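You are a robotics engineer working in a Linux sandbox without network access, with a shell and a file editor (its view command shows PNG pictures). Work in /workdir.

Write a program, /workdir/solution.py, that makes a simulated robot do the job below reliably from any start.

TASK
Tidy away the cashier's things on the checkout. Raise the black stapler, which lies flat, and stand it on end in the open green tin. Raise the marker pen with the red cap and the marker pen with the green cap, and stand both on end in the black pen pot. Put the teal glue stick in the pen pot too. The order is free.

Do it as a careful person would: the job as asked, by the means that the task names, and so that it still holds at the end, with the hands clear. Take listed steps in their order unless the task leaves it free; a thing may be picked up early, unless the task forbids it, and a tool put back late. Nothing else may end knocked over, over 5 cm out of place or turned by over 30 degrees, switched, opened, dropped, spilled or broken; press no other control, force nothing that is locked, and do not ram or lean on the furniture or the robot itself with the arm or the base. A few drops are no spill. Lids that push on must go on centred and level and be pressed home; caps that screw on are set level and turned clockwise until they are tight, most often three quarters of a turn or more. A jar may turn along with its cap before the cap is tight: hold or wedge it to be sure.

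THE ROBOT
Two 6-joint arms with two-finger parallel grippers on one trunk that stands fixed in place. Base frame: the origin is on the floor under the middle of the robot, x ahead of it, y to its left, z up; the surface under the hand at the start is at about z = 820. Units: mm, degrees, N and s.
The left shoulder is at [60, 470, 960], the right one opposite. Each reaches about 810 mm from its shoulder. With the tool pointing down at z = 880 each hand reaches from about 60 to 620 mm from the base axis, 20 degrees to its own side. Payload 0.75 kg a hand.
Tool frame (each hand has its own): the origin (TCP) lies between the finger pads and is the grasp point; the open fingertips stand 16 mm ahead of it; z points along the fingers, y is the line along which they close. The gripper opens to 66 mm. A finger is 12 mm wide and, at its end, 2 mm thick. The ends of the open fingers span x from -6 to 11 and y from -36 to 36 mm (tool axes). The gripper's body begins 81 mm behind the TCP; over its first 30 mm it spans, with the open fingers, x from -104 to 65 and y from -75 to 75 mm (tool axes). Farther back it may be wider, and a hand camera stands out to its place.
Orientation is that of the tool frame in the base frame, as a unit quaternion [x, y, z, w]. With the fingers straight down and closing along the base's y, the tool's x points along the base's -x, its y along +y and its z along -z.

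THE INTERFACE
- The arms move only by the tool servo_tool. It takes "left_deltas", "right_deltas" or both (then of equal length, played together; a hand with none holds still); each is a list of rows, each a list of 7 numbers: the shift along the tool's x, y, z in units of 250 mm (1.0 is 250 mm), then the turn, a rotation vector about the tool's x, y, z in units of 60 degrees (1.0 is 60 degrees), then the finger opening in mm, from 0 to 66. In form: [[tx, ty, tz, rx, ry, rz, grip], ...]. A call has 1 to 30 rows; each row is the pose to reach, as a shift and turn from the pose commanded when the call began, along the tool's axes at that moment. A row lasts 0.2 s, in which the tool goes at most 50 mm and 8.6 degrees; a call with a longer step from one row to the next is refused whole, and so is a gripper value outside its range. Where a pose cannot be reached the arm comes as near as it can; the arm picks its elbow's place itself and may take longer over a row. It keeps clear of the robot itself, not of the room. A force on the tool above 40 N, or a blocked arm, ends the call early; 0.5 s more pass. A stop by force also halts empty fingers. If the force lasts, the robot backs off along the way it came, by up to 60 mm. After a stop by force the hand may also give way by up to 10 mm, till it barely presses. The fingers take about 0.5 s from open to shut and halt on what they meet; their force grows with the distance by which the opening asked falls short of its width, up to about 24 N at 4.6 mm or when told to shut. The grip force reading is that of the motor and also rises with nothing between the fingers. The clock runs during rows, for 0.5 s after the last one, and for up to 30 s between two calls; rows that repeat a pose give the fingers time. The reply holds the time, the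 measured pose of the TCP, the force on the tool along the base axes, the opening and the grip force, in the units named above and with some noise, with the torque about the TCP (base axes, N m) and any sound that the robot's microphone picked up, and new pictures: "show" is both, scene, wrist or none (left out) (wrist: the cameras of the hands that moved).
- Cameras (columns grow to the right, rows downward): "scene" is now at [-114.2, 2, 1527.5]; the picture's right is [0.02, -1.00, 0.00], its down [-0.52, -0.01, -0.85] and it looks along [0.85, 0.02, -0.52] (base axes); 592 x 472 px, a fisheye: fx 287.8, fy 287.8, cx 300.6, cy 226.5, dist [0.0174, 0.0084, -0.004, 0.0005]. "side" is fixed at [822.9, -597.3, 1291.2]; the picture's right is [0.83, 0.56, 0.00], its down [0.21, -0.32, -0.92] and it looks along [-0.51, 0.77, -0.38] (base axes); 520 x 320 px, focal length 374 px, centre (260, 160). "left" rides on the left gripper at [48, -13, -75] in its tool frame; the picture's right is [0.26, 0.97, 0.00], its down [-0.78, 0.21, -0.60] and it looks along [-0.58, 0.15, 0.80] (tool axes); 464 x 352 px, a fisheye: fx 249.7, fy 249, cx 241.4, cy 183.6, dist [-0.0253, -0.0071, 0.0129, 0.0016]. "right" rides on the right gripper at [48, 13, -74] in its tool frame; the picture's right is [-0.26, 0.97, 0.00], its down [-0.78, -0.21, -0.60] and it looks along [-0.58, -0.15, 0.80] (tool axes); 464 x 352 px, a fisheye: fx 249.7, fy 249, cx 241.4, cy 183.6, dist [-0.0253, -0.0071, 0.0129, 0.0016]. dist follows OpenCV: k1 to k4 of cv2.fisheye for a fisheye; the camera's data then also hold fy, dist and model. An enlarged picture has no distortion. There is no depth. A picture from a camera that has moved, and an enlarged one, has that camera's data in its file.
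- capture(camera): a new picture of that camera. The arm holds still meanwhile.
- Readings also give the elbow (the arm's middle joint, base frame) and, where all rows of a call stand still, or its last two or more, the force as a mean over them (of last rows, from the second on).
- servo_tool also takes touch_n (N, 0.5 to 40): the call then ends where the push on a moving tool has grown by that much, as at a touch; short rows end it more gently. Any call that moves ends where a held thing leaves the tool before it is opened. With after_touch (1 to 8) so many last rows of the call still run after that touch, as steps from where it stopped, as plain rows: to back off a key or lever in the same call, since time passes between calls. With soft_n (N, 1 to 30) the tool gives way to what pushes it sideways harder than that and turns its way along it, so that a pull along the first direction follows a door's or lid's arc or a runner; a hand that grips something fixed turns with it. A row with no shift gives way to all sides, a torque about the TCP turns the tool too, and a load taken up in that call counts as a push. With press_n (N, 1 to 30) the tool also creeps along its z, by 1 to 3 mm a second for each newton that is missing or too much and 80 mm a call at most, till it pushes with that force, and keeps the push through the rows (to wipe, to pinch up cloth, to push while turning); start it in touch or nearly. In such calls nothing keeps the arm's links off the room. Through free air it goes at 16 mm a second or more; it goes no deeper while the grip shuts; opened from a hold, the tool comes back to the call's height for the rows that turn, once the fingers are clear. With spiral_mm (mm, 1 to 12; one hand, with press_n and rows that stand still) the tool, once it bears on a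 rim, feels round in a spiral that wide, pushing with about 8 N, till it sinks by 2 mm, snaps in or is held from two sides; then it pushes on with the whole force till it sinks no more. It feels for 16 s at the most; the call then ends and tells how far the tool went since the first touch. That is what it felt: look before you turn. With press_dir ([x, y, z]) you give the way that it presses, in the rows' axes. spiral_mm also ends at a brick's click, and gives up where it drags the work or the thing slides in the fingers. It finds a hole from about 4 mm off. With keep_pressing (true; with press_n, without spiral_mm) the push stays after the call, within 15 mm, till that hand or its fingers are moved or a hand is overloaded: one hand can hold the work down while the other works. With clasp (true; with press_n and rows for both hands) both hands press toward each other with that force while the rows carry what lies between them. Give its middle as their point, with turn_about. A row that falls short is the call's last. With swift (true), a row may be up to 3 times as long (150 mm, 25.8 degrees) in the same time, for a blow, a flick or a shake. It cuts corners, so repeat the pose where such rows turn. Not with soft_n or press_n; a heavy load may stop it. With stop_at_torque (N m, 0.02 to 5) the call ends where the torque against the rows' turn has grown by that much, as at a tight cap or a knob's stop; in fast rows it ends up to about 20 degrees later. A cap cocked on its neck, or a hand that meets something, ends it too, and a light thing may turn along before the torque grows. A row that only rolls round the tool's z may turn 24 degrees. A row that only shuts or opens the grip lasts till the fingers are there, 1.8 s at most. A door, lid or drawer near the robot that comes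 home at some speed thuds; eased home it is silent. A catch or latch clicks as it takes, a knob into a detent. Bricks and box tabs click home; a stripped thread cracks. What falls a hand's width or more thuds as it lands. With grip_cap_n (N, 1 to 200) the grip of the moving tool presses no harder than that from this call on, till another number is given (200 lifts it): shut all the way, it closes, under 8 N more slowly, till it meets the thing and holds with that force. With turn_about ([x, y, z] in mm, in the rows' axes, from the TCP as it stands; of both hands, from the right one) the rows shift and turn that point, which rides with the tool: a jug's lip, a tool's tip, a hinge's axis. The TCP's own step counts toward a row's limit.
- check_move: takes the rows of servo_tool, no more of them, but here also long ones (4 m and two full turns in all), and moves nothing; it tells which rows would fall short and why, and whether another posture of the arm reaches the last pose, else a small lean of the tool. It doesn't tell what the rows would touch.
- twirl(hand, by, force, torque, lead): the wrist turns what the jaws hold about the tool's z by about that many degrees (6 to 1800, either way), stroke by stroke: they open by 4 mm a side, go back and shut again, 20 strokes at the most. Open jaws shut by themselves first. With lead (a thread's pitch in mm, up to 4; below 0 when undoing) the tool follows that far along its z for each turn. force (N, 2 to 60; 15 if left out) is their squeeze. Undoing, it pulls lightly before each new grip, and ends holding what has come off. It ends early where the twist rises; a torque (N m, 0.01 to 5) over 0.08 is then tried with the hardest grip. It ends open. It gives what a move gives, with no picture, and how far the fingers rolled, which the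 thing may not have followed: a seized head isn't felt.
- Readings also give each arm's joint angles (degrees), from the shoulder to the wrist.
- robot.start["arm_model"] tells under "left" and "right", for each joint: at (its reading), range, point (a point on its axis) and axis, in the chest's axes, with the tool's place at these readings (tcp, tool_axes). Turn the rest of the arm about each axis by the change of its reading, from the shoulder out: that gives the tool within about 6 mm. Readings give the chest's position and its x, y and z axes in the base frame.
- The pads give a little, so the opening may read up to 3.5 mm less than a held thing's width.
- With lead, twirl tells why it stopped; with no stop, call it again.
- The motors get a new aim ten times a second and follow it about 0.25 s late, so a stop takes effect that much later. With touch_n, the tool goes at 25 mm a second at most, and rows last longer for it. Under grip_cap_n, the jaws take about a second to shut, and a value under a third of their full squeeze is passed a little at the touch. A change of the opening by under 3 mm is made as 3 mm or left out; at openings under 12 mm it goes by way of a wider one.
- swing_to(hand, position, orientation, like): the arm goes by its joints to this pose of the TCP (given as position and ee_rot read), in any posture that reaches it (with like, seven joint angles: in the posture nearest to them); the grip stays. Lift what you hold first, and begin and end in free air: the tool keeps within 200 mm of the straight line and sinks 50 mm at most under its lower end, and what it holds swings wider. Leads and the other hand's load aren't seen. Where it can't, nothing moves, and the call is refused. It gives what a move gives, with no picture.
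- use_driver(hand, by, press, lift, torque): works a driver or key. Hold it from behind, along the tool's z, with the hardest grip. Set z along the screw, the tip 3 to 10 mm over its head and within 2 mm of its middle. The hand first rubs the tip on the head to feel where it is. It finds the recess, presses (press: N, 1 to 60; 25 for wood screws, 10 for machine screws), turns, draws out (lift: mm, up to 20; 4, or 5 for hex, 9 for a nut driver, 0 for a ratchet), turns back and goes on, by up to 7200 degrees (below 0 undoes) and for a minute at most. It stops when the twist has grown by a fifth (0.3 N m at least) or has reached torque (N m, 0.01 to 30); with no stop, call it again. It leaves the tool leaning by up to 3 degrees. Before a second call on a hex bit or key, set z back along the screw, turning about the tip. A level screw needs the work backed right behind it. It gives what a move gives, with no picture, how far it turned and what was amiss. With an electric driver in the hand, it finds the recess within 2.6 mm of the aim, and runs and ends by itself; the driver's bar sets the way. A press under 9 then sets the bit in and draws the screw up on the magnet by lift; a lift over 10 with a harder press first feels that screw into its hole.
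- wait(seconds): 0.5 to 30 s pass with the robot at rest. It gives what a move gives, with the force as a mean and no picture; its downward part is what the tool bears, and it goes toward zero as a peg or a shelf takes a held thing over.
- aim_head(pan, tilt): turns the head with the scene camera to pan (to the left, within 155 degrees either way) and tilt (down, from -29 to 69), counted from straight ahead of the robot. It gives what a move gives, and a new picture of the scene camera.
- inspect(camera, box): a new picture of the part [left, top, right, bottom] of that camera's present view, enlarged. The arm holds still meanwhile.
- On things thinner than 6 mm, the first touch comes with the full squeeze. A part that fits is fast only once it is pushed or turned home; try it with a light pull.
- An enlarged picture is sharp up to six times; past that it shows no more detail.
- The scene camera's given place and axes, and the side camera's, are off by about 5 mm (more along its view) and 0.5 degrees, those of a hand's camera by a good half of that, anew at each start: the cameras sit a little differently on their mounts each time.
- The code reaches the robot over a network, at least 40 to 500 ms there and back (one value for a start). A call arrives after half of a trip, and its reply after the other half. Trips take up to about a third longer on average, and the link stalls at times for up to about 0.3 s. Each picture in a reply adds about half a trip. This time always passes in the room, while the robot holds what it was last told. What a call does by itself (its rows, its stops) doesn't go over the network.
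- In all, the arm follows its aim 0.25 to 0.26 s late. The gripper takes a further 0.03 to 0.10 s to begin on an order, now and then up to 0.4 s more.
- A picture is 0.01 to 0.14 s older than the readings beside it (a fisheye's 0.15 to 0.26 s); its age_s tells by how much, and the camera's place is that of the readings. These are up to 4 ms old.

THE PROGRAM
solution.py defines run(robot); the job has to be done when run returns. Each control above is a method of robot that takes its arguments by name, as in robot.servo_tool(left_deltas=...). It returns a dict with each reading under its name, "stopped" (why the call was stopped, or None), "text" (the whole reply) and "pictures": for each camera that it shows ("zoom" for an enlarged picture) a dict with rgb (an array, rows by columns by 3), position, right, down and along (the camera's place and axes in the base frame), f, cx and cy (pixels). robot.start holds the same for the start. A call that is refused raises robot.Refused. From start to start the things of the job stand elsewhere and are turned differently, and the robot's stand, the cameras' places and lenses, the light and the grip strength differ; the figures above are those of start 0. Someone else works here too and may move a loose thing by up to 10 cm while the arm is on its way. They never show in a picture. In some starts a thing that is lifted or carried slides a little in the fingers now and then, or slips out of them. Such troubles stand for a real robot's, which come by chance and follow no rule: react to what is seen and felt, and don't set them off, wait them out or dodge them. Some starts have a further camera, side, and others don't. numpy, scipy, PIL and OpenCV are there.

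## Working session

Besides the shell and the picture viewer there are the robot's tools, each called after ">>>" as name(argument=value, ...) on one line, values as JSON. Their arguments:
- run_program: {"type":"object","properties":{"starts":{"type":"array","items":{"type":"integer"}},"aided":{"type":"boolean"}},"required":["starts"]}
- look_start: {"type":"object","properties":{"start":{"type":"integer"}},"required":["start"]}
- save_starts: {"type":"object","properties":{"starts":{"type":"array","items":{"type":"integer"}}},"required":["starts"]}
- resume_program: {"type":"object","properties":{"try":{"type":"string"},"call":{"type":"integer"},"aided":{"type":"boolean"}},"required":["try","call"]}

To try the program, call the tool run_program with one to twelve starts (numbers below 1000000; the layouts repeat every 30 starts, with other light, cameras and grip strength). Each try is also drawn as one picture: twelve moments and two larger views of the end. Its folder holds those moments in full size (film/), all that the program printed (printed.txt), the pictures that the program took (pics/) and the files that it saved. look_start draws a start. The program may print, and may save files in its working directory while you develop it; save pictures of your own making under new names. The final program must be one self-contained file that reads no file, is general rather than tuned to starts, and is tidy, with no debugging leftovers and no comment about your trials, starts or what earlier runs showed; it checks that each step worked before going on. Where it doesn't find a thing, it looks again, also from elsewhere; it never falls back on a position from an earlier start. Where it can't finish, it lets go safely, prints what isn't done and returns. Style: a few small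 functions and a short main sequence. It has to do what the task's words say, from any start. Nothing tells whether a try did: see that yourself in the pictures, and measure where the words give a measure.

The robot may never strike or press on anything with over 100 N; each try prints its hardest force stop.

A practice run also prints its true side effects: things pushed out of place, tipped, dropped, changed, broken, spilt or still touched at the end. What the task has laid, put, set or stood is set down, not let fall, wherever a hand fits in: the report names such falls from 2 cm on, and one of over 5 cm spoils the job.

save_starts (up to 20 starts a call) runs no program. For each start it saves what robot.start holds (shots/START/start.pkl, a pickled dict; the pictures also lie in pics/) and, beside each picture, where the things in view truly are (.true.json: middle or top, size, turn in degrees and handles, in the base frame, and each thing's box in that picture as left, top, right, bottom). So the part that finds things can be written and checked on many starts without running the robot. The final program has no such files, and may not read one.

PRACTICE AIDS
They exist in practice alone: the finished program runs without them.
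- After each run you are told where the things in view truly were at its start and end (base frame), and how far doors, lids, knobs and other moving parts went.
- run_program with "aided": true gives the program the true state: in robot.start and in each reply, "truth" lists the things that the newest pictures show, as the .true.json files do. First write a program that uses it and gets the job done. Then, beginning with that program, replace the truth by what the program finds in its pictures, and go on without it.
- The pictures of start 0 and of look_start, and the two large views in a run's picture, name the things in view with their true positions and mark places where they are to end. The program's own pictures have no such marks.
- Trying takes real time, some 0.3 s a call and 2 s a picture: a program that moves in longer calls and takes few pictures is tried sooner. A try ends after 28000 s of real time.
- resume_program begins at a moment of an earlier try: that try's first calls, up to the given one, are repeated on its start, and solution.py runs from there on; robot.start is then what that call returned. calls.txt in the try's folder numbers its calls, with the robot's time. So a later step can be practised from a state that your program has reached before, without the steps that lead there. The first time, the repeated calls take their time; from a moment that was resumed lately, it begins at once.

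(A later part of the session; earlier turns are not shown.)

```bash
cd /workdir; cat > lst.py <<'E'
import json,glob,sys,pickle
for s in range(int(sys.argv[1]),int(sys.argv[2])):
    th={}
    for f in glob.glob(f'shots/{s}/pics/*.true.json'):
        for t in json.load(open(f))['things']:
            th[(t['name'],tuple(t.get('centre',t.get('top'))))]=t
    d=pickle.load(open(f'shots/{s}/start.pkl','rb'))
    print('---',s,list(d['pictures']),d['pictures']['scene']['position'],d['head pan, tilt'],d['left_position'],d['right_position'])
    for k in sorted(th):
        t=th[k]
        if t['name'] in('pot of pens',): continue
        print('   ',t['name'],t.get('centre'),t.get('size'),t.get('yaw'),t.get('tilt'),t.get('foot_top_z'),t.get('pivot',''),t.get('handles',''))
E
python3 lst.py 0 33
```

```text
--- 0 ['scene', 'right', 'left', 'side'] [-114.2    2.  1527.5] [1.3, 31.4] [262.7, 124.0, 1103.2] [265.5, -116.7, 1103.8]
    coffee tin [590.0, 9.0, 875.0] [90.0, 90.0, 110.0] -69.0 0 [820.0, 930.0]  
    glue stick [432.0, -165.0, 868.0] [25.0, 24.0, 97.0] -113.0 0 [820.0, 917.0]  
    marker pen [370.0, 255.0, 829.0] [135.0, 20.0, 18.0] -82.0 0 [820.0, 838.0]  
    marker pen [591.0, -138.0, 829.0] [135.0, 20.0, 18.0] -95.0 0 [820.0, 838.0]  
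    pen pot [436.0, -7.0, 869.0] [80.0, 80.0, 98.0] 14.0 0 [820.0, 918.0]  
    stapler [484.0, 264.0, 836.0] [150.0, 38.0, 32.0] 57.0 0 [820.0, 852.0]  
    stapler arm [485.0, 265.0, 861.0] None None None None [516.0, 313.0, 844.0] [[462.0, 230.0, 876.0]]
--- 1 ['scene', 'right', 'left', 'side'] [-124.2   -1.7 1504.8] [-1.2, 46.2] [286.7, 43.2, 1102.4] [293.4, -199.6, 1104.4]
    coffee tin [632.0, -48.0, 875.0] [90.0, 90.0, 110.0] 170.0 0 [820.0, 930.0]  
    glue stick [414.0, -401.0, 868.0] [25.0, 24.0, 97.0] 144.0 0 [820.0, 917.0]  
    marker pen [328.0, 211.0, 829.0] [135.0, 20.0, 18.0] -67.0 0 [820.0, 838.0]  
    marker pen [515.0, -270.0, 829.0] [135.0, 20.0, 18.0] 39.0 0 [820.0, 838.0]  
    pen pot [325.0, -79.0, 869.0] [80.0, 80.0, 98.0] 95.0 0 [820.0, 918.0]  
    pepper sauce bottle [606.0, -384.0, 902.0] [68.0, 65.0, 165.0] -94.0 0 [820.0, 985.0]  
    stapler [455.0, -13.0, 836.0] [150.0, 38.0, 32.0] -65.0 0 [820.0, 852.0]  
    stapler arm [456.0, -14.0, 861.0] None None None None [480.0, -66.0, 844.0] [[439.0, 24.0, 876.0]]
--- 2 ['scene', 'right', 'left', 'side'] [-115.4   16.1 1528.1] [9.9, 31.1] [396.2, 469.7, 1100.9] [335.6, -317.1, 1105.3]
    glue stick [591.0, -434.0, 868.0] [25.0, 24.0, 97.0] 28.0 0 [820.0, 917.0]  
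    grounds tin None [63.0, 63.0] -148.0 None None  
    marker pen [312.0, 169.0, 829.0] [135.0, 20.0, 18.0] 124.0 0 [820.0, 838.0]  
    marker pen [562.0, -170.0, 829.0] [135.0, 20.0, 18.0] -70.0 0 [820.0, 838.0]  
    pen pot [435.0, -174.0, 869.0] [80.0, 80.0, 98.0] -55.0 0 [820.0, 918.0]  
    pepper sauce bottle [686.0, -433.0, 902.0] [68.0, 65.0, 165.0] -84.0 0 [820.0, 985.0]  
    shoe polish jar [576.0, 325.0, 857.0] [60.0, 60.0, 75.0] 6.0 0 [820.0, 895.0]  
    snowman figure [601.0, 446.0, 987.0] [203.0, 160.0, 335.0] 6.0 0 [820.0, 1155.0]  
    stapler [396.0, 14.0, 836.0] [150.0, 38.0, 32.0] 166.0 0 [820.0, 852.0]  
    stapler arm [394.0, 14.0, 861.0] None None None None [338.0, 29.0, 844.0] [[434.0, 4.0, 876.0]]
--- 3 ['scene', 'right', 'left', 'side'] [-1.2440e+02 -3.0000e-01  1.5044e+03] [-0.2, 46.4] [339.4, 244.0, 1104.2] [286.6, -49.8, 1103.1]
    coffee tin [567.0, 71.0, 875.0] [90.0, 90.0, 110.0] 77.0 0 [820.0, 930.0]  
    glue stick [580.0, -187.0, 868.0] [25.0, 24.0, 97.0] -107.0 0 [820.0, 917.0]  
    marker pen [315.0, 381.0, 829.0] [135.0, 20.0, 18.0] -47.0 0 [820.0, 838.0]  
    marker pen [525.0, -56.0, 829.0] [135.0, 20.0, 18.0] -139.0 0 [820.0, 838.0]  
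    pen pot [381.0, -36.0, 869.0] [80.0, 80.0, 98.0] 96.0 0 [820.0, 918.0]  
    produce bag roll [697.0, 309.0, 856.0] [310.0, 82.0, 71.0] 41.0 0 [820.0, 891.0]  
    shoe polish jar [572.0, 516.0, 857.0] [60.0, 60.0, 75.0] 3.0 0 [820.0, 895.0]  
    stapler [465.0, 331.0, 836.0] [150.0, 38.0, 32.0] 85.0 0 [820.0, 852.0]  
    stapler arm [465.0, 332.0, 861.0] None None None None [470.0, 390.0, 844.0] [[462.0, 291.0, 876.0]]
--- 4 ['scene', 'right', 'left', 'side'] [-121.1   -6.5 1510.7] [-4.4, 42.2] [307.8, 175.4, 1104.4] [300.5, -470.1, 1157.7]
    coffee tin [631.0, 86.0, 875.0] [90.0, 90.0, 110.0] -58.0 0 [820.0, 930.0]  
    food tin [580.0, -453.0, 875.0] [74.0, 72.0, 110.0] -68.0 0 [820.0, 930.0]  
    food tin [604.0, -552.0, 875.0] [74.0, 72.0, 110.0] -87.0 0 [820.0, 930.0]  
    glue stick [454.0, -144.0, 868.0] [25.0, 24.0, 97.0] 97.0 0 [820.0, 917.0]  
    grounds tin None [63.0, 63.0] -58.0 None None  
    marker pen [302.0, 301.0, 829.0] [135.0, 20.0, 18.0] -73.0 0 [820.0, 838.0]  
    marker pen [497.0, -49.0, 829.0] [135.0, 20.0, 18.0] 6.0 0 [820.0, 838.0]  
    pen pot [395.0, 83.0, 869.0] [80.0, 80.0, 98.0] -79.0 0 [820.0, 918.0]  
    stapler [405.0, 280.0, 836.0] [150.0, 38.0, 32.0] 112.0 0 [820.0, 852.0]  
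    stapler arm [404.0, 281.0, 861.0] None None None None [382.0, 335.0, 844.0] [[420.0, 243.0, 876.0]]
    tea box [594.0, -322.0, 860.0] [130.0, 70.0, 80.0] -75.0 0 [820.0, 900.0]  
--- 5 ['scene', 'right', 'left', 'side'] [-125.5  -10.3 1503.9] [-7.2, 46.9] [277.4, 85.6, 1103.5] [305.5, -180.1, 1139.8]
    coffee tin [617.0, -4.0, 875.0] [90.0, 90.0, 110.0] -157.0 0 [820.0, 930.0]  
    glue stick [438.0, -230.0, 868.0] [25.0, 24.0, 97.0] -75.0 0 [820.0, 917.0]  
    marker pen [293.0, 330.0, 829.0] [135.0, 20.0, 18.0] 81.0 0 [820.0, 838.0]  
    marker pen [558.0, -154.0, 829.0] [135.0, 20.0, 18.0] 110.0 0 [820.0, 838.0]  
    pen pot [270.0, -156.0, 869.0] [80.0, 80.0, 98.0] -177.0 0 [820.0, 918.0]  
    pepper sauce bottle [581.0, -309.0, 902.0] [68.0, 65.0, 165.0] -91.0 0 [820.0, 985.0]  
    stapler [346.0, 103.0, 836.0] [150.0, 38.0, 32.0] -144.0 0 [820.0, 852.0]  
    stapler arm [345.0, 102.0, 861.0] None None None None [298.0, 68.0, 844.0] [[379.0, 126.0, 876.0]]
    tea box [550.0, -428.0, 860.0] [130.0, 70.0, 80.0] -79.0 0 [820.0, 900.0]  
--- 6 ['scene', 'right', 'left', 'side'] [-131.8  -34.2 1504.5] [-24.5, 46.4] [277.8, 84.1, 1104.0] [260.3, -128.2, 1103.9]
    coffee tin [621.0, 18.0, 875.0] [90.0, 90.0, 110.0] -144.0 0 [820.0, 930.0]  
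    glue stick [387.0, -334.0, 868.0] [25.0, 24.0, 97.0] -175.0 0 [820.0, 917.0]  
    marker pen [381.0, 209.0, 829.0] [135.0, 20.0, 18.0] -156.0 0 [820.0, 838.0]  
    marker pen [454.0, -219.0, 829.0] [135.0, 20.0, 18.0] 72.0 0 [820.0, 838.0]  
    pen pot [336.0, -70.0, 869.0] [80.0, 80.0, 98.0] -176.0 0 [820.0, 918.0]  
    pepper sauce bottle [582.0, -324.0, 902.0] [68.0, 65.0, 165.0] -88.0 0 [820.0, 985.0]  
    stapler [363.0, 77.0, 836.0] [150.0, 38.0, 32.0] -119.0 0 [820.0, 852.0]  
    stapler arm [363.0, 76.0, 861.0] None None None None [335.0, 26.0, 844.0] [[383.0, 112.0, 876.0]]
--- 7 ['scene', 'right', 'left', 'side'] [-140.    -6.6 1485.4] [-5.6, 60.9] [314.8, 163.5, 1103.7] [268.9, -109.0, 1132.4]
    coffee tin [678.0, 100.0, 875.0] [90.0, 90.0, 110.0] 3.0 0 [820.0, 930.0]  
    glue stick [548.0, -245.0, 868.0] [25.0, 24.0, 97.0] 14.0 0 [820.0, 917.0]  
    marker pen [390.0, 362.0, 829.0] [135.0, 20.0, 18.0] -171.0 0 [820.0, 838.0]  
    marker pen [649.0, -70.0, 829.0] [135.0, 20.0, 18.0] 21.0 0 [820.0, 838.0]  
    pen pot [451.0, -72.0, 869.0] [80.0, 80.0, 98.0] -170.0 0 [820.0, 918.0]  
    stapler [529.0, 84.0, 836.0] [150.0, 38.0, 32.0] 29.0 0 [820.0, 852.0]  
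    stapler arm [531.0, 85.0, 861.0] None None None None [581.0, 113.0, 844.0] [[494.0, 65.0, 876.0]]
--- 8 ['scene', 'right', 'left', 'side'] [-119.7  -11.5 1514.7] [-7.5, 39.6] [276.3, 89.1, 1103.3] [310.4, -171.1, 1103.7]
    coffee tin [555.0, -4.0, 875.0] [90.0, 90.0, 110.0] -4.0 0 [820.0, 930.0]  
    glue stick [497.0, -286.0, 868.0] [25.0, 24.0, 97.0] -74.0 0 [820.0, 917.0]  
    grounds tin None [63.0, 63.0] -4.0 None None  
    marker pen [323.0, 329.0, 829.0] [135.0, 20.0, 18.0] -118.0 0 [820.0, 838.0]  
    marker pen [634.0, -151.0, 829.0] [135.0, 20.0, 18.0] 117.0 0 [820.0, 838.0]  
    pen pot [338.0, -139.0, 869.0] [80.0, 80.0, 98.0] 175.0 0 [820.0, 918.0]  
    pepper sauce bottle [641.0, -289.0, 902.0] [68.0, 65.0, 165.0] -89.0 0 [820.0, 985.0]  
    stapler [380.0, 66.0, 836.0] [150.0, 38.0, 32.0] -3.0 0 [820.0, 852.0]  
    stapler arm [382.0, 66.0, 861.0] None None None None [439.0, 63.0, 844.0] [[340.0, 68.0, 876.0]]
--- 9 ['scene', 'right', 'left', 'side'] [-127.7   39.9 1516.2] [26.7, 38.6] [271.4, 103.6, 1103.8] [272.5, -100.2, 1103.1]
    coffee tin [595.0, 31.0, 875.0] [90.0, 90.0, 110.0] 4.0 0 [820.0, 930.0]  
    glue stick [517.0, -250.0, 868.0] [25.0, 24.0, 97.0] 161.0 0 [820.0, 917.0]  
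    marker pen [427.0, 334.0, 829.0] [135.0, 20.0, 18.0] 132.0 0 [820.0, 838.0]  
    marker pen [464.0, -140.0, 829.0] [135.0, 20.0, 18.0] 149.0 0 [820.0, 838.0]  
    pen pot [297.0, -75.0, 869.0] [80.0, 80.0, 98.0] -52.0 0 [820.0, 918.0]  
    pepper sauce bottle [582.0, -322.0, 902.0] [68.0, 65.0, 165.0] -93.0 0 [820.0, 985.0]  
    stapler [443.0, 61.0, 836.0] [150.0, 38.0, 32.0] -155.0 0 [820.0, 852.0]  
    stapler arm [442.0, 61.0, 861.0] None None None None [390.0, 36.0, 844.0] [[479.0, 78.0, 876.0]]
--- 10 ['scene', 'right', 'left', 'side'] [-122.2   24.9 1515.4] [16.4, 39.1] [266.9, 114.8, 1103.8] [298.0, -192.2, 1104.3]
    coffee tin [641.0, -94.0, 875.0] [90.0, 90.0, 110.0] -132.0 0 [820.0, 930.0]  
    glue stick [418.0, -290.0, 868.0] [25.0, 24.0, 97.0] 142.0 0 [820.0, 917.0]  
    grounds tin None [63.0, 63.0] -132.0 None None  
    marker pen [334.0, 353.0, 829.0] [135.0, 20.0, 18.0] -97.0 0 [820.0, 838.0]  
    marker pen [475.0, -166.0, 829.0] [135.0, 20.0, 18.0] -152.0 0 [820.0, 838.0]  
    pen pot [452.0, -60.0, 869.0] [80.0, 80.0, 98.0] 149.0 0 [820.0, 918.0]  
    pepper sauce bottle [610.0, -336.0, 902.0] [68.0, 65.0, 165.0] -88.0 0 [820.0, 985.0]  
    stapler [419.0, 53.0, 836.0] [150.0, 38.0, 32.0] -155.0 0 [820.0, 852.0]  
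    stapler arm [418.0, 53.0, 861.0] None None None None [366.0, 28.0, 844.0] [[455.0, 71.0, 876.0]]
--- 11 ['scene', 'right', 'left', 'side'] [-133.2   17.1 1494.6] [13.0, 53.5] [274.6, 95.5, 1103.1] [271.1, -103.0, 1103.3]
    coffee tin [480.0, 8.0, 875.0] [90.0, 90.0, 110.0] 120.0 0 [820.0, 930.0]  
    glue stick [511.0, -247.0, 868.0] [25.0, 24.0, 97.0] 0.0 0 [820.0, 917.0]  
    marker pen [503.0, 319.0, 829.0] [135.0, 20.0, 18.0] -81.0 0 [820.0, 838.0]  
    marker pen [505.0, -170.0, 829.0] [135.0, 20.0, 18.0] 22.0 0 [820.0, 838.0]  
    pen pot [284.0, -114.0, 869.0] [80.0, 80.0, 98.0] 102.0 0 [820.0, 918.0]  
    pepper sauce bottle [590.0, -334.0, 902.0] [68.0, 65.0, 165.0] -93.0 0 [820.0, 985.0]  
    stapler [433.0, 173.0, 836.0] [150.0, 38.0, 32.0] 153.0 0 [820.0, 852.0]  
    stapler arm [432.0, 173.0, 861.0] None None None None [381.0, 200.0, 844.0] [[469.0, 154.0, 876.0]]
--- 12 ['scene', 'right', 'left', 'side'] [-128.7   -9.3 1498.8] [-6.7, 50.5] [278.4, 83.8, 1103.9] [262.2, -124.6, 1103.7]
    glue stick [380.0, -377.0, 868.0] [25.0, 24.0, 97.0] 154.0 0 [820.0, 917.0]  
    marker pen [414.0, 280.0, 829.0] [135.0, 20.0, 18.0] 109.0 0 [820.0, 838.0]  
    marker pen [449.0, -145.0, 829.0] [135.0, 20.0, 18.0] 63.0 0 [820.0, 838.0]  
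    pen pot [329.0, -69.0, 869.0] [80.0, 80.0, 98.0] 31.0 0 [820.0, 918.0]  
    stapler [359.0, 62.0, 836.0] [150.0, 38.0, 32.0] 24.0 0 [820.0, 852.0]  
    stapler arm [360.0, 62.0, 861.0] None None None None [413.0, 86.0, 844.0] [[323.0, 46.0, 876.0]]
--- 13 ['scene', 'right', 'left', 'side'] [-133.5  -11.6 1493. ] [-8.9, 54.7] [282.8, 67.2, 1102.8] [259.5, -130.8, 1103.9]
    coffee tin [620.0, -121.0, 875.0] [90.0, 90.0, 110.0] 22.0 0 [820.0, 930.0]  
    glue stick [411.0, -235.0, 868.0] [25.0, 24.0, 97.0] 33.0 0 [820.0, 917.0]  
    marker pen [487.0, 221.0, 829.0] [135.0, 20.0, 18.0] 36.0 0 [820.0, 838.0]  
    marker pen [546.0, -272.0, 829.0] [135.0, 20.0, 18.0] -78.0 0 [820.0, 838.0]  
    pen pot [422.0, -67.0, 869.0] [80.0, 80.0, 98.0] -67.0 0 [820.0, 918.0]  
    stapler [420.0, 57.0, 836.0] [150.0, 38.0, 32.0] 18.0 0 [820.0, 852.0]  
    stapler arm [421.0, 57.0, 861.0] None None None None [476.0, 75.0, 844.0] [[382.0, 44.0, 876.0]]
--- 14 ['scene', 'right', 'left', 'side'] [-142.3  -19.  1485.5] [-16.3, 60.9] [299.7, 470.2, 1139.3] [314.3, -393.3, 1142.6]
    glue stick [546.0, -587.0, 868.0] [25.0, 24.0, 97.0] 113.0 0 [820.0, 917.0]  
    grounds tin None [63.0, 63.0] -62.0 None None  
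    marker pen [419.0, 96.0, 829.0] [135.0, 20.0, 18.0] 16.0 0 [820.0, 838.0]  
    marker pen [613.0, -414.0, 829.0] [135.0, 20.0, 18.0] 151.0 0 [820.0, 838.0]  
    pen pot [367.0, -325.0, 869.0] [80.0, 80.0, 98.0] 9.0 0 [820.0, 918.0]  
    snowman figure [594.0, 310.0, 987.0] [203.0, 160.0, 335.0] 7.0 0 [820.0, 1155.0]  
    stapler [415.0, -125.0, 836.0] [150.0, 38.0, 32.0] 46.0 0 [820.0, 852.0]  
    stapler arm [416.0, -123.0, 861.0] None None None None [456.0, -82.0, 844.0] [[388.0, -153.0, 876.0]]
--- 15 ['scene', 'right', 'left', 'side'] [-128.5   19.2 1501.6] [13.8, 48.4] [312.4, 168.2, 1124.8] [277.6, -84.8, 1103.1]
    coffee tin [534.0, 41.0, 875.0] [90.0, 90.0, 110.0] 121.0 0 [820.0, 930.0]  
    glue stick [507.0, -226.0, 868.0] [25.0, 24.0, 97.0] -85.0 0 [820.0, 917.0]  
    marker pen [395.0, 404.0, 829.0] [135.0, 20.0, 18.0] 124.0 0 [820.0, 838.0]  
    marker pen [601.0, -76.0, 829.0] [135.0, 20.0, 18.0] -176.0 0 [820.0, 838.0]  
    pen pot [327.0, -26.0, 869.0] [80.0, 80.0, 98.0] -41.0 0 [820.0, 918.0]  
    stapler [306.0, 205.0, 836.0] [150.0, 38.0, 32.0] 108.0 0 [820.0, 852.0]  
    stapler arm [306.0, 206.0, 861.0] None None None None [288.0, 261.0, 844.0] [[319.0, 167.0, 876.0]]
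--- 16 ['scene', 'right', 'left', 'side'] [-150.9  -11.3 1476.8] [-11.4, 68.8] [294.4, 197.5, 1128.1] [285.4, -52.9, 1102.1]
    coffee tin [554.0, 91.0, 875.0] [90.0, 90.0, 110.0] 102.0 0 [820.0, 930.0]  
    glue stick [496.0, -292.0, 868.0] [25.0, 24.0, 97.0] 159.0 0 [820.0, 917.0]  
    marker pen [373.0, 407.0, 829.0] [135.0, 20.0, 18.0] -162.0 0 [820.0, 838.0]  
    marker pen [448.0, -143.0, 829.0] [135.0, 20.0, 18.0] -62.0 0 [820.0, 838.0]  
    pen pot [440.0, 125.0, 869.0] [80.0, 80.0, 98.0] -1.0 0 [820.0, 918.0]  
    stapler [308.0, 205.0, 836.0] [150.0, 38.0, 32.0] 16.0 0 [820.0, 852.0]  
    stapler arm [309.0, 206.0, 861.0] None None None None [364.0, 221.0, 844.0] [[269.0, 194.0, 876.0]]
--- 17 ['scene', 'right', 'left', 'side'] [-121.3  -23.4 1516.3] [-15.3, 38.5] [289.4, 205.1, 1138.1] [283.9, -59.8, 1103.2]
    coffee tin [630.0, 41.0, 875.0] [90.0, 90.0, 110.0] -85.0 0 [820.0, 930.0]  
    glue stick [414.0, -215.0, 868.0] [25.0, 24.0, 97.0] 179.0 0 [820.0, 917.0]  
    grounds tin None [63.0, 63.0] -85.0 None None  
    marker pen [370.0, 296.0, 829.0] [135.0, 20.0, 18.0] 124.0 0 [820.0, 838.0]  
    marker pen [458.0, -41.0, 829.0] [135.0, 20.0, 18.0] 12.0 0 [820.0, 838.0]  
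    pen pot [383.0, 66.0, 869.0] [80.0, 80.0, 98.0] -93.0 0 [820.0, 918.0]  
    pepper sauce bottle [577.0, -276.0, 902.0] [68.0, 65.0, 165.0] -91.0 0 [820.0, 985.0]  
    stapler [331.0, 169.0, 836.0] [150.0, 38.0, 32.0] 173.0 0 [820.0, 852.0]  
    stapler arm [329.0, 169.0, 861.0] None None None None [272.0, 176.0, 844.0] [[370.0, 164.0, 876.0]]
--- 18 ['scene', 'right', 'left', 'side'] [-145.5   26.4 1485. ] [23.2, 61.3] [284.9, 57.8, 1102.1] [301.5, -186.0, 1104.3]
    coffee tin [458.0, -59.0, 875.0] [90.0, 90.0, 110.0] 88.0 0 [820.0, 930.0]  
    glue stick [515.0, -192.0, 868.0] [25.0, 24.0, 97.0] -170.0 0 [820.0, 917.0]  
    marker pen [376.0, 322.0, 829.0] [135.0, 20.0, 18.0] 23.0 0 [820.0, 838.0]  
    marker pen [632.0, -180.0, 829.0] [135.0, 20.0, 18.0] 13.0 0 [820.0, 838.0]  
    pen pot [349.0, -139.0, 869.0] [80.0, 80.0, 98.0] 0.0 0 [820.0, 918.0]  
    pepper sauce bottle [606.0, -330.0, 902.0] [68.0, 65.0, 165.0] -92.0 0 [820.0, 985.0]  
    stapler [332.0, 85.0, 836.0] [150.0, 38.0, 32.0] -139.0 0 [820.0, 852.0]  
    stapler arm [330.0, 84.0, 861.0] None None None None [287.0, 46.0, 844.0] [[362.0, 111.0, 876.0]]
    tea box [572.0, -449.0, 860.0] [130.0, 70.0, 80.0] -80.0 0 [820.0, 900.0]  
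--- 19 ['scene', 'right', 'left', 'side'] [-126.7   25.4 1497.1] [17.5, 48.7] [275.1, 92.7, 1103.4] [311.2, -169.6, 1103.3]
    coffee tin [628.0, -122.0, 875.0] [90.0, 90.0, 110.0] 177.0 0 [820.0, 930.0]  
    glue stick [567.0, -273.0, 868.0] [25.0, 24.0, 97.0] -87.0 0 [820.0, 917.0]  
    marker pen [405.0, 251.0, 829.0] [135.0, 20.0, 18.0] 43.0 0 [820.0, 838.0]  
    marker pen [486.0, -274.0, 829.0] [135.0, 20.0, 18.0] 107.0 0 [820.0, 838.0]  
    pen pot [438.0, -126.0, 869.0] [80.0, 80.0, 98.0] 173.0 0 [820.0, 918.0]  
    stapler [421.0, 69.0, 836.0] [150.0, 38.0, 32.0] 161.0 0 [820.0, 852.0]  
    stapler arm [420.0, 69.0, 861.0] None None None None [365.0, 88.0, 844.0] [[459.0, 56.0, 876.0]]
--- 20 ['scene', 'right', 'left', 'side'] [-117.2  -10.8 1520.4] [-6.8, 35.9] [277.3, 85.3, 1124.8] [301.1, -186.7, 1104.5]
    coffee tin [586.0, -54.0, 875.0] [90.0, 90.0, 110.0] 162.0 0 [820.0, 930.0]  
    glue stick [552.0, -260.0, 868.0] [25.0, 24.0, 97.0] 99.0 0 [820.0, 917.0]  
    marker pen [308.0, 167.0, 829.0] [135.0, 20.0, 18.0] -135.0 0 [820.0, 838.0]  
    marker pen [440.0, -270.0, 829.0] [135.0, 20.0, 18.0] 61.0 0 [820.0, 838.0]  
    pen pot [409.0, -79.0, 869.0] [80.0, 80.0, 98.0] -107.0 0 [820.0, 918.0]  
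    stapler [462.0, 69.0, 836.0] [150.0, 38.0, 32.0] 76.0 0 [820.0, 852.0]  
    stapler arm [462.0, 70.0, 861.0] None None None None [476.0, 126.0, 844.0] [[452.0, 30.0, 876.0]]
--- 21 ['scene', 'right', 'left', 'side'] [-134.6   -8.2 1491.3] [-6.4, 56.1] [281.6, 69.2, 1103.6] [295.5, -196.1, 1144.6]
    coffee tin [549.0, -115.0, 875.0] [90.0, 90.0, 110.0] 169.0 0 [820.0, 930.0]  
    glue stick [538.0, -301.0, 868.0] [25.0, 24.0, 97.0] 140.0 0 [820.0, 917.0]  
    marker pen [371.0, 255.0, 829.0] [135.0, 20.0, 18.0] -175.0 0 [820.0, 838.0]  
    marker pen [429.0, -309.0, 829.0] [135.0, 20.0, 18.0] -6.0 0 [820.0, 838.0]  
    pen pot [281.0, -155.0, 869.0] [80.0, 80.0, 98.0] -78.0 0 [820.0, 918.0]  
    pepper sauce bottle [587.0, -381.0, 902.0] [68.0, 65.0, 165.0] -94.0 0 [820.0, 985.0]  
    stapler [447.0, 58.0, 836.0] [150.0, 38.0, 32.0] -160.0 0 [820.0, 852.0]  
    stapler arm [446.0, 58.0, 861.0] None None None None [392.0, 38.0, 844.0] [[484.0, 72.0, 876.0]]
--- 22 ['scene', 'right', 'left', 'side'] [-118.8   19.3 1520.1] [12.3, 36.1] [280.5, 76.0, 1103.6] [299.7, -189.3, 1104.0]
    coffee tin [609.0, -70.0, 875.0] [90.0, 90.0, 110.0] 154.0 0 [820.0, 930.0]  
    glue stick [467.0, -342.0, 868.0] [25.0, 24.0, 97.0] 169.0 0 [820.0, 917.0]  
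    marker pen [574.0, 293.0, 829.0] [135.0, 20.0, 18.0] 97.0 0 [820.0, 838.0]  
    marker pen [631.0, -247.0, 829.0] [135.0, 20.0, 18.0] 116.0 0 [820.0, 838.0]  
    pen pot [447.0, -84.0, 869.0] [80.0, 80.0, 98.0] 95.0 0 [820.0, 918.0]  
    stapler [411.0, 58.0, 836.0] [150.0, 38.0, 32.0] 106.0 0 [820.0, 852.0]  
    stapler arm [411.0, 60.0, 861.0] None None None None [395.0, 115.0, 844.0] [[422.0, 20.0, 876.0]]
--- 23 ['scene', 'right', 'left', 'side'] [-146.6   31.8 1486.3] [27.7, 60.1] [287.7, 304.2, 1178.8] [300.1, -469.7, 1157.5]
    glue stick [459.0, -58.0, 868.0] [25.0, 24.0, 97.0] 62.0 0 [820.0, 917.0]  
    grounds tin None [63.0, 63.0] -49.0 None None  
    marker pen [365.0, 627.0, 829.0] [135.0, 20.0, 18.0] 85.0 0 [820.0, 838.0]  
    marker pen [593.0, 198.0, 829.0] [135.0, 20.0, 18.0] -170.0 0 [820.0, 838.0]  
    pen pot [358.0, 199.0, 869.0] [80.0, 80.0, 98.0] 109.0 0 [820.0, 918.0]  
    stapler [323.0, 408.0, 836.0] [150.0, 38.0, 32.0] 65.0 0 [820.0, 852.0]  
    stapler arm [324.0, 409.0, 861.0] None None None None [348.0, 461.0, 844.0] [[306.0, 372.0, 876.0]]
--- 24 ['scene', 'right', 'left', 'side'] [-116.2   14.8 1524.9] [9.2, 33.1] [277.5, 85.5, 1103.4] [266.1, -114.9, 1103.9]
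    coffee tin [477.0, -54.0, 875.0] [90.0, 90.0, 110.0] 173.0 0 [820.0, 930.0]  
    glue stick [368.0, -204.0, 868.0] [25.0, 24.0, 97.0] 58.0 0 [820.0, 917.0]  
    marker pen [462.0, 278.0, 829.0] [135.0, 20.0, 18.0] -27.0 0 [820.0, 838.0]  
    marker pen [606.0, -138.0, 829.0] [135.0, 20.0, 18.0] 7.0 0 [820.0, 838.0]  
    pen pot [326.0, -105.0, 869.0] [80.0, 80.0, 98.0] 110.0 0 [820.0, 918.0]  
    stapler [470.0, 105.0, 836.0] [150.0, 38.0, 32.0] 38.0 0 [820.0, 852.0]  
    stapler arm [471.0, 105.0, 861.0] None None None None [516.0, 141.0, 844.0] [[439.0, 80.0, 876.0]]
--- 25 ['scene', 'right', 'left', 'side'] [-117.1  -12.6 1521.4] [-8.0, 35.2] [277.0, 87.3, 1103.6] [303.3, -183.7, 1104.4]
    coffee tin [630.0, -43.0, 875.0] [90.0, 90.0, 110.0] 149.0 0 [820.0, 930.0]  
    glue stick [481.0, -350.0, 868.0] [25.0, 24.0, 97.0] -83.0 0 [820.0, 917.0]  
    marker pen [301.0, 217.0, 829.0] [135.0, 20.0, 18.0] 98.0 0 [820.0, 838.0]  
    marker pen [475.0, -240.0, 829.0] [135.0, 20.0, 18.0] -20.0 0 [820.0, 838.0]  
    pen pot [299.0, -55.0, 869.0] [80.0, 80.0, 98.0] -62.0 0 [820.0, 918.0]  
    pepper sauce bottle [587.0, -364.0, 902.0] [68.0, 65.0, 165.0] -90.0 0 [820.0, 985.0]  
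    stapler [405.0, 47.0, 836.0] [150.0, 38.0, 32.0] 75.0 0 [820.0, 852.0]  
    stapler arm [405.0, 48.0, 861.0] None None None None [420.0, 104.0, 844.0] [[394.0, 8.0, 876.0]]
--- 26 ['scene', 'right', 'left', 'side'] [-115.9   23.  1531.8] [14.2, 28.8] [288.9, 34.6, 1102.5] [379.7, -329.9, 1103.8]
    coffee tin [650.0, -197.0, 875.0] [90.0, 90.0, 110.0] 104.0 0 [820.0, 930.0]  
    glue stick [468.0, -353.0, 868.0] [25.0, 24.0, 97.0] 75.0 0 [820.0, 917.0]  
    grounds tin None [63.0, 63.0] 104.0 None None  
    marker pen [332.0, 201.0, 829.0] [135.0, 20.0, 18.0] -176.0 0 [820.0, 838.0]  
    marker pen [506.0, -163.0, 829.0] [135.0, 20.0, 18.0] -154.0 0 [820.0, 838.0]  
    pen pot [329.0, -122.0, 869.0] [80.0, 80.0, 98.0] -158.0 0 [820.0, 918.0]  
    pepper sauce bottle [593.0, -436.0, 902.0] [68.0, 65.0, 165.0] -91.0 0 [820.0, 985.0]  
    soda bottle [692.0, -547.0, 928.0] [64.0, 64.0, 215.0] -91.0 0 [820.0, 1035.0]  
    stapler [447.0, 30.0, 836.0] [150.0, 38.0, 32.0] 145.0 0 [820.0, 852.0]  
    stapler arm [445.0, 31.0, 861.0] None None None None [398.0, 64.0, 844.0] [[479.0, 7.0, 876.0]]
    tea box [561.0, -555.0, 860.0] [130.0, 70.0, 80.0] -79.0 0 [820.0, 900.0]  
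--- 27 ['scene', 'right', 'left', 'side'] [-144.6   28.2 1486.5] [24.3, 60.0] [262.0, 126.1, 1104.1] [271.8, -102.4, 1126.7]
    coffee tin [584.0, -29.0, 875.0] [90.0, 90.0, 110.0] -33.0 0 [820.0, 930.0]  
    glue stick [476.0, -303.0, 868.0] [25.0, 24.0, 97.0] 92.0 0 [820.0, 917.0]  
    marker pen [376.0, 344.0, 829.0] [135.0, 20.0, 18.0] -22.0 0 [820.0, 838.0]  
    marker pen [493.0, -126.0, 829.0] [135.0, 20.0, 18.0] -14.0 0 [820.0, 838.0]  
    pen pot [376.0, 8.0, 869.0] [80.0, 80.0, 98.0] 100.0 0 [820.0, 918.0]  
    stapler [443.0, 86.0, 836.0] [150.0, 38.0, 32.0] -7.0 0 [820.0, 852.0]  
    stapler arm [444.0, 86.0, 861.0] None None None None [501.0, 79.0, 844.0] [[403.0, 91.0, 876.0]]
--- 28 ['scene', 'right', 'left', 'side'] [-119.9    9.6 1513.9] [6.3, 40.1] [300.3, 470.4, 1158.0] [309.5, -426.9, 1186.3]
    glue stick [430.0, -496.0, 868.0] [25.0, 24.0, 97.0] -5.0 0 [820.0, 917.0]  
    grounds tin None [63.0, 63.0] -173.0 None None  
    marker pen [376.0, 83.0, 829.0] [135.0, 20.0, 18.0] -74.0 0 [820.0, 838.0]  
    marker pen [511.0, -485.0, 829.0] [135.0, 20.0, 18.0] 84.0 0 [820.0, 838.0]  
    pen pot [453.0, -295.0, 869.0] [80.0, 80.0, 98.0] -124.0 0 [820.0, 918.0]  
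    pepper sauce bottle [608.0, -557.0, 902.0] [68.0, 65.0, 165.0] -96.0 0 [820.0, 985.0]  
    stapler [332.0, -76.0, 836.0] [150.0, 38.0, 32.0] 103.0 0 [820.0, 852.0]  
--- 29 ['scene', 'right', 'left', 'side'] [-137.3   34.6 1497.3] [26.4, 51.5] [283.7, 62.9, 1102.9] [308.5, -174.5, 1104.3]
    coffee tin [671.0, -98.0, 875.0] [90.0, 90.0, 110.0] 36.0 0 [820.0, 930.0]  
    glue stick [463.0, -199.0, 868.0] [25.0, 24.0, 97.0] 115.0 0 [820.0, 917.0]  
    marker pen [489.0, 272.0, 829.0] [135.0, 20.0, 18.0] 12.0 0 [820.0, 838.0]  
    marker pen [597.0, -243.0, 829.0] [135.0, 20.0, 18.0] 170.0 0 [820.0, 838.0]  
    pen pot [426.0, -85.0, 869.0] [80.0, 80.0, 98.0] 171.0 0 [820.0, 918.0]  
    pepper sauce bottle [605.0, -350.0, 902.0] [68.0, 65.0, 165.0] -95.0 0 [820.0, 985.0]  
    stapler [359.0, 101.0, 836.0] [150.0, 38.0, 32.0] 109.0 0 [820.0, 852.0]  
    stapler arm [359.0, 102.0, 861.0] None None None None [340.0, 157.0, 844.0] [[372.0, 63.0, 876.0]]
--- 30 ['scene', 'right', 'left', 'side'] [-134.1   22.8 1495.4] [17.4, 52.9] [301.3, 187.6, 1142.6] [273.5, -96.1, 1103.4]
    coffee tin [590.0, 9.0, 875.0] [90.0, 90.0, 110.0] -69.0 0 [820.0, 930.0]  
    glue stick [432.0, -165.0, 868.0] [25.0, 24.0, 97.0] -113.0 0 [820.0, 917.0]  
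    marker pen [370.0, 255.0, 829.0] [135.0, 20.0, 18.0] -82.0 0 [820.0, 838.0]  
    marker pen [591.0, -138.0, 829.0] [135.0, 20.0, 18.0] -95.0 0 [820.0, 838.0]  
    pen pot [436.0, -7.0, 869.0] [80.0, 80.0, 98.0] 14.0 0 [820.0, 918.0]  
    stapler [484.0, 264.0, 836.0] [150.0, 38.0, 32.0] 57.0 0 [820.0, 852.0]  
    stapler arm [485.0, 265.0, 861.0] None None None None [516.0, 313.0, 844.0] [[462.0, 230.0, 876.0]]
--- 31 ['scene', 'right', 'left', 'side'] [-157.1  -28.  1476.8] [-29.3, 68.8] [279.0, 77.6, 1103.1] [335.9, -250.4, 1104.7]
    coffee tin [632.0, -48.0, 875.0] [90.0, 90.0, 110.0] 170.0 0 [820.0, 930.0]  
    glue stick [414.0, -401.0, 868.0] [25.0, 24.0, 97.0] 144.0 0 [820.0, 917.0]  
    grounds tin None [63.0, 63.0] 170.0 None None  
    marker pen [328.0, 211.0, 829.0] [135.0, 20.0, 18.0] -67.0 0 [820.0, 838.0]  
    marker pen [515.0, -270.0, 829.0] [135.0, 20.0, 18.0] 39.0 0 [820.0, 838.0]  
    pen pot [325.0, -79.0, 869.0] [80.0, 80.0, 98.0] 95.0 0 [820.0, 918.0]  
    pepper sauce bottle [606.0, -384.0, 902.0] [68.0, 65.0, 165.0] -94.0 0 [820.0, 985.0]  
    stapler [455.0, -13.0, 836.0] [150.0, 38.0, 32.0] -65.0 0 [820.0, 852.0]  
    stapler arm [456.0, -14.0, 861.0] None None None None [480.0, -66.0, 844.0] [[439.0, 24.0, 876.0]]
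    tea box [567.0, -502.0, 860.0] [130.0, 70.0, 80.0] -82.0 0 [820.0, 900.0]  
--- 32 ['scene', 'right', 'left', 'side'] [-127.8   16.1 1501.7] [11.4, 48.4] [287.6, 42.5, 1102.1] [319.0, -270.9, 1105.1]
    glue stick [591.0, -434.0, 868.0] [25.0, 24.0, 97.0] 28.0 0 [820.0, 917.0]  
    marker pen [312.0, 169.0, 829.0] [135.0, 20.0, 18.0] 124.0 0 [820.0, 838.0]  
    marker pen [562.0, -170.0, 829.0] [135.0, 20.0, 18.0] -70.0 0 [820.0, 838.0]  
    pen pot [435.0, -174.0, 869.0] [80.0, 80.0, 98.0] -55.0 0 [820.0, 918.0]  
    stapler [396.0, 14.0, 836.0] [150.0, 38.0, 32.0] 166.0 0 [820.0, 852.0]  
    stapler arm [394.0, 14.0, 861.0] None None None None [338.0, 29.0, 844.0] [[434.0, 4.0, 876.0]]
```

```bash
cd /workdir; mkdir -p view; cat > mont.py <<'E'
import sys,cv2,numpy as np
def mont(files,cols,out,scale=1.0,labels=None):
    ims=[cv2.imread(f) if isinstance(f,str) else f for f in files]
    h=max(i.shape[0] for i in ims);w=max(i.shape[1] for i in ims)
    rows=(len(ims)+cols-1)//cols
    M=np.zeros((rows*h,cols*w,3),np.uint8)
    for k,i in enumerate(ims):
        r,c=divmod(k,cols);M[r*h:r*h+i.shape[0],c*w:c*w+i.shape[1]]=i
        lab=labels[k] if labels else (files[k][-34:] if isinstance(files[k],str) else str(k))
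        cv2.putText(M,lab,(c*w+4,r*h+14),0,0.5,(0,255,255),1)
    if scale!=1: M=cv2.resize(M,None,fx=scale,fy=scale,interpolation=cv2.INTER_AREA if scale<1 else cv2.INTER_CUBIC)
    cv2.imwrite(out,M)
if __name__=='__main__':
    mont(sys.argv[4:],int(sys.argv[2]),sys.argv[1],float(sys.argv[3]))
E
python3 mont.py view/a.png 3 1 shots/{1,2,3,4,5,7,14,16,23}/pics/000_scene.png
python3 mont.py view/b.png 3 1 shots/{1,2,3,4,5,7,14,16,23}/pics/000_side.png
```

```text
(no output)
```

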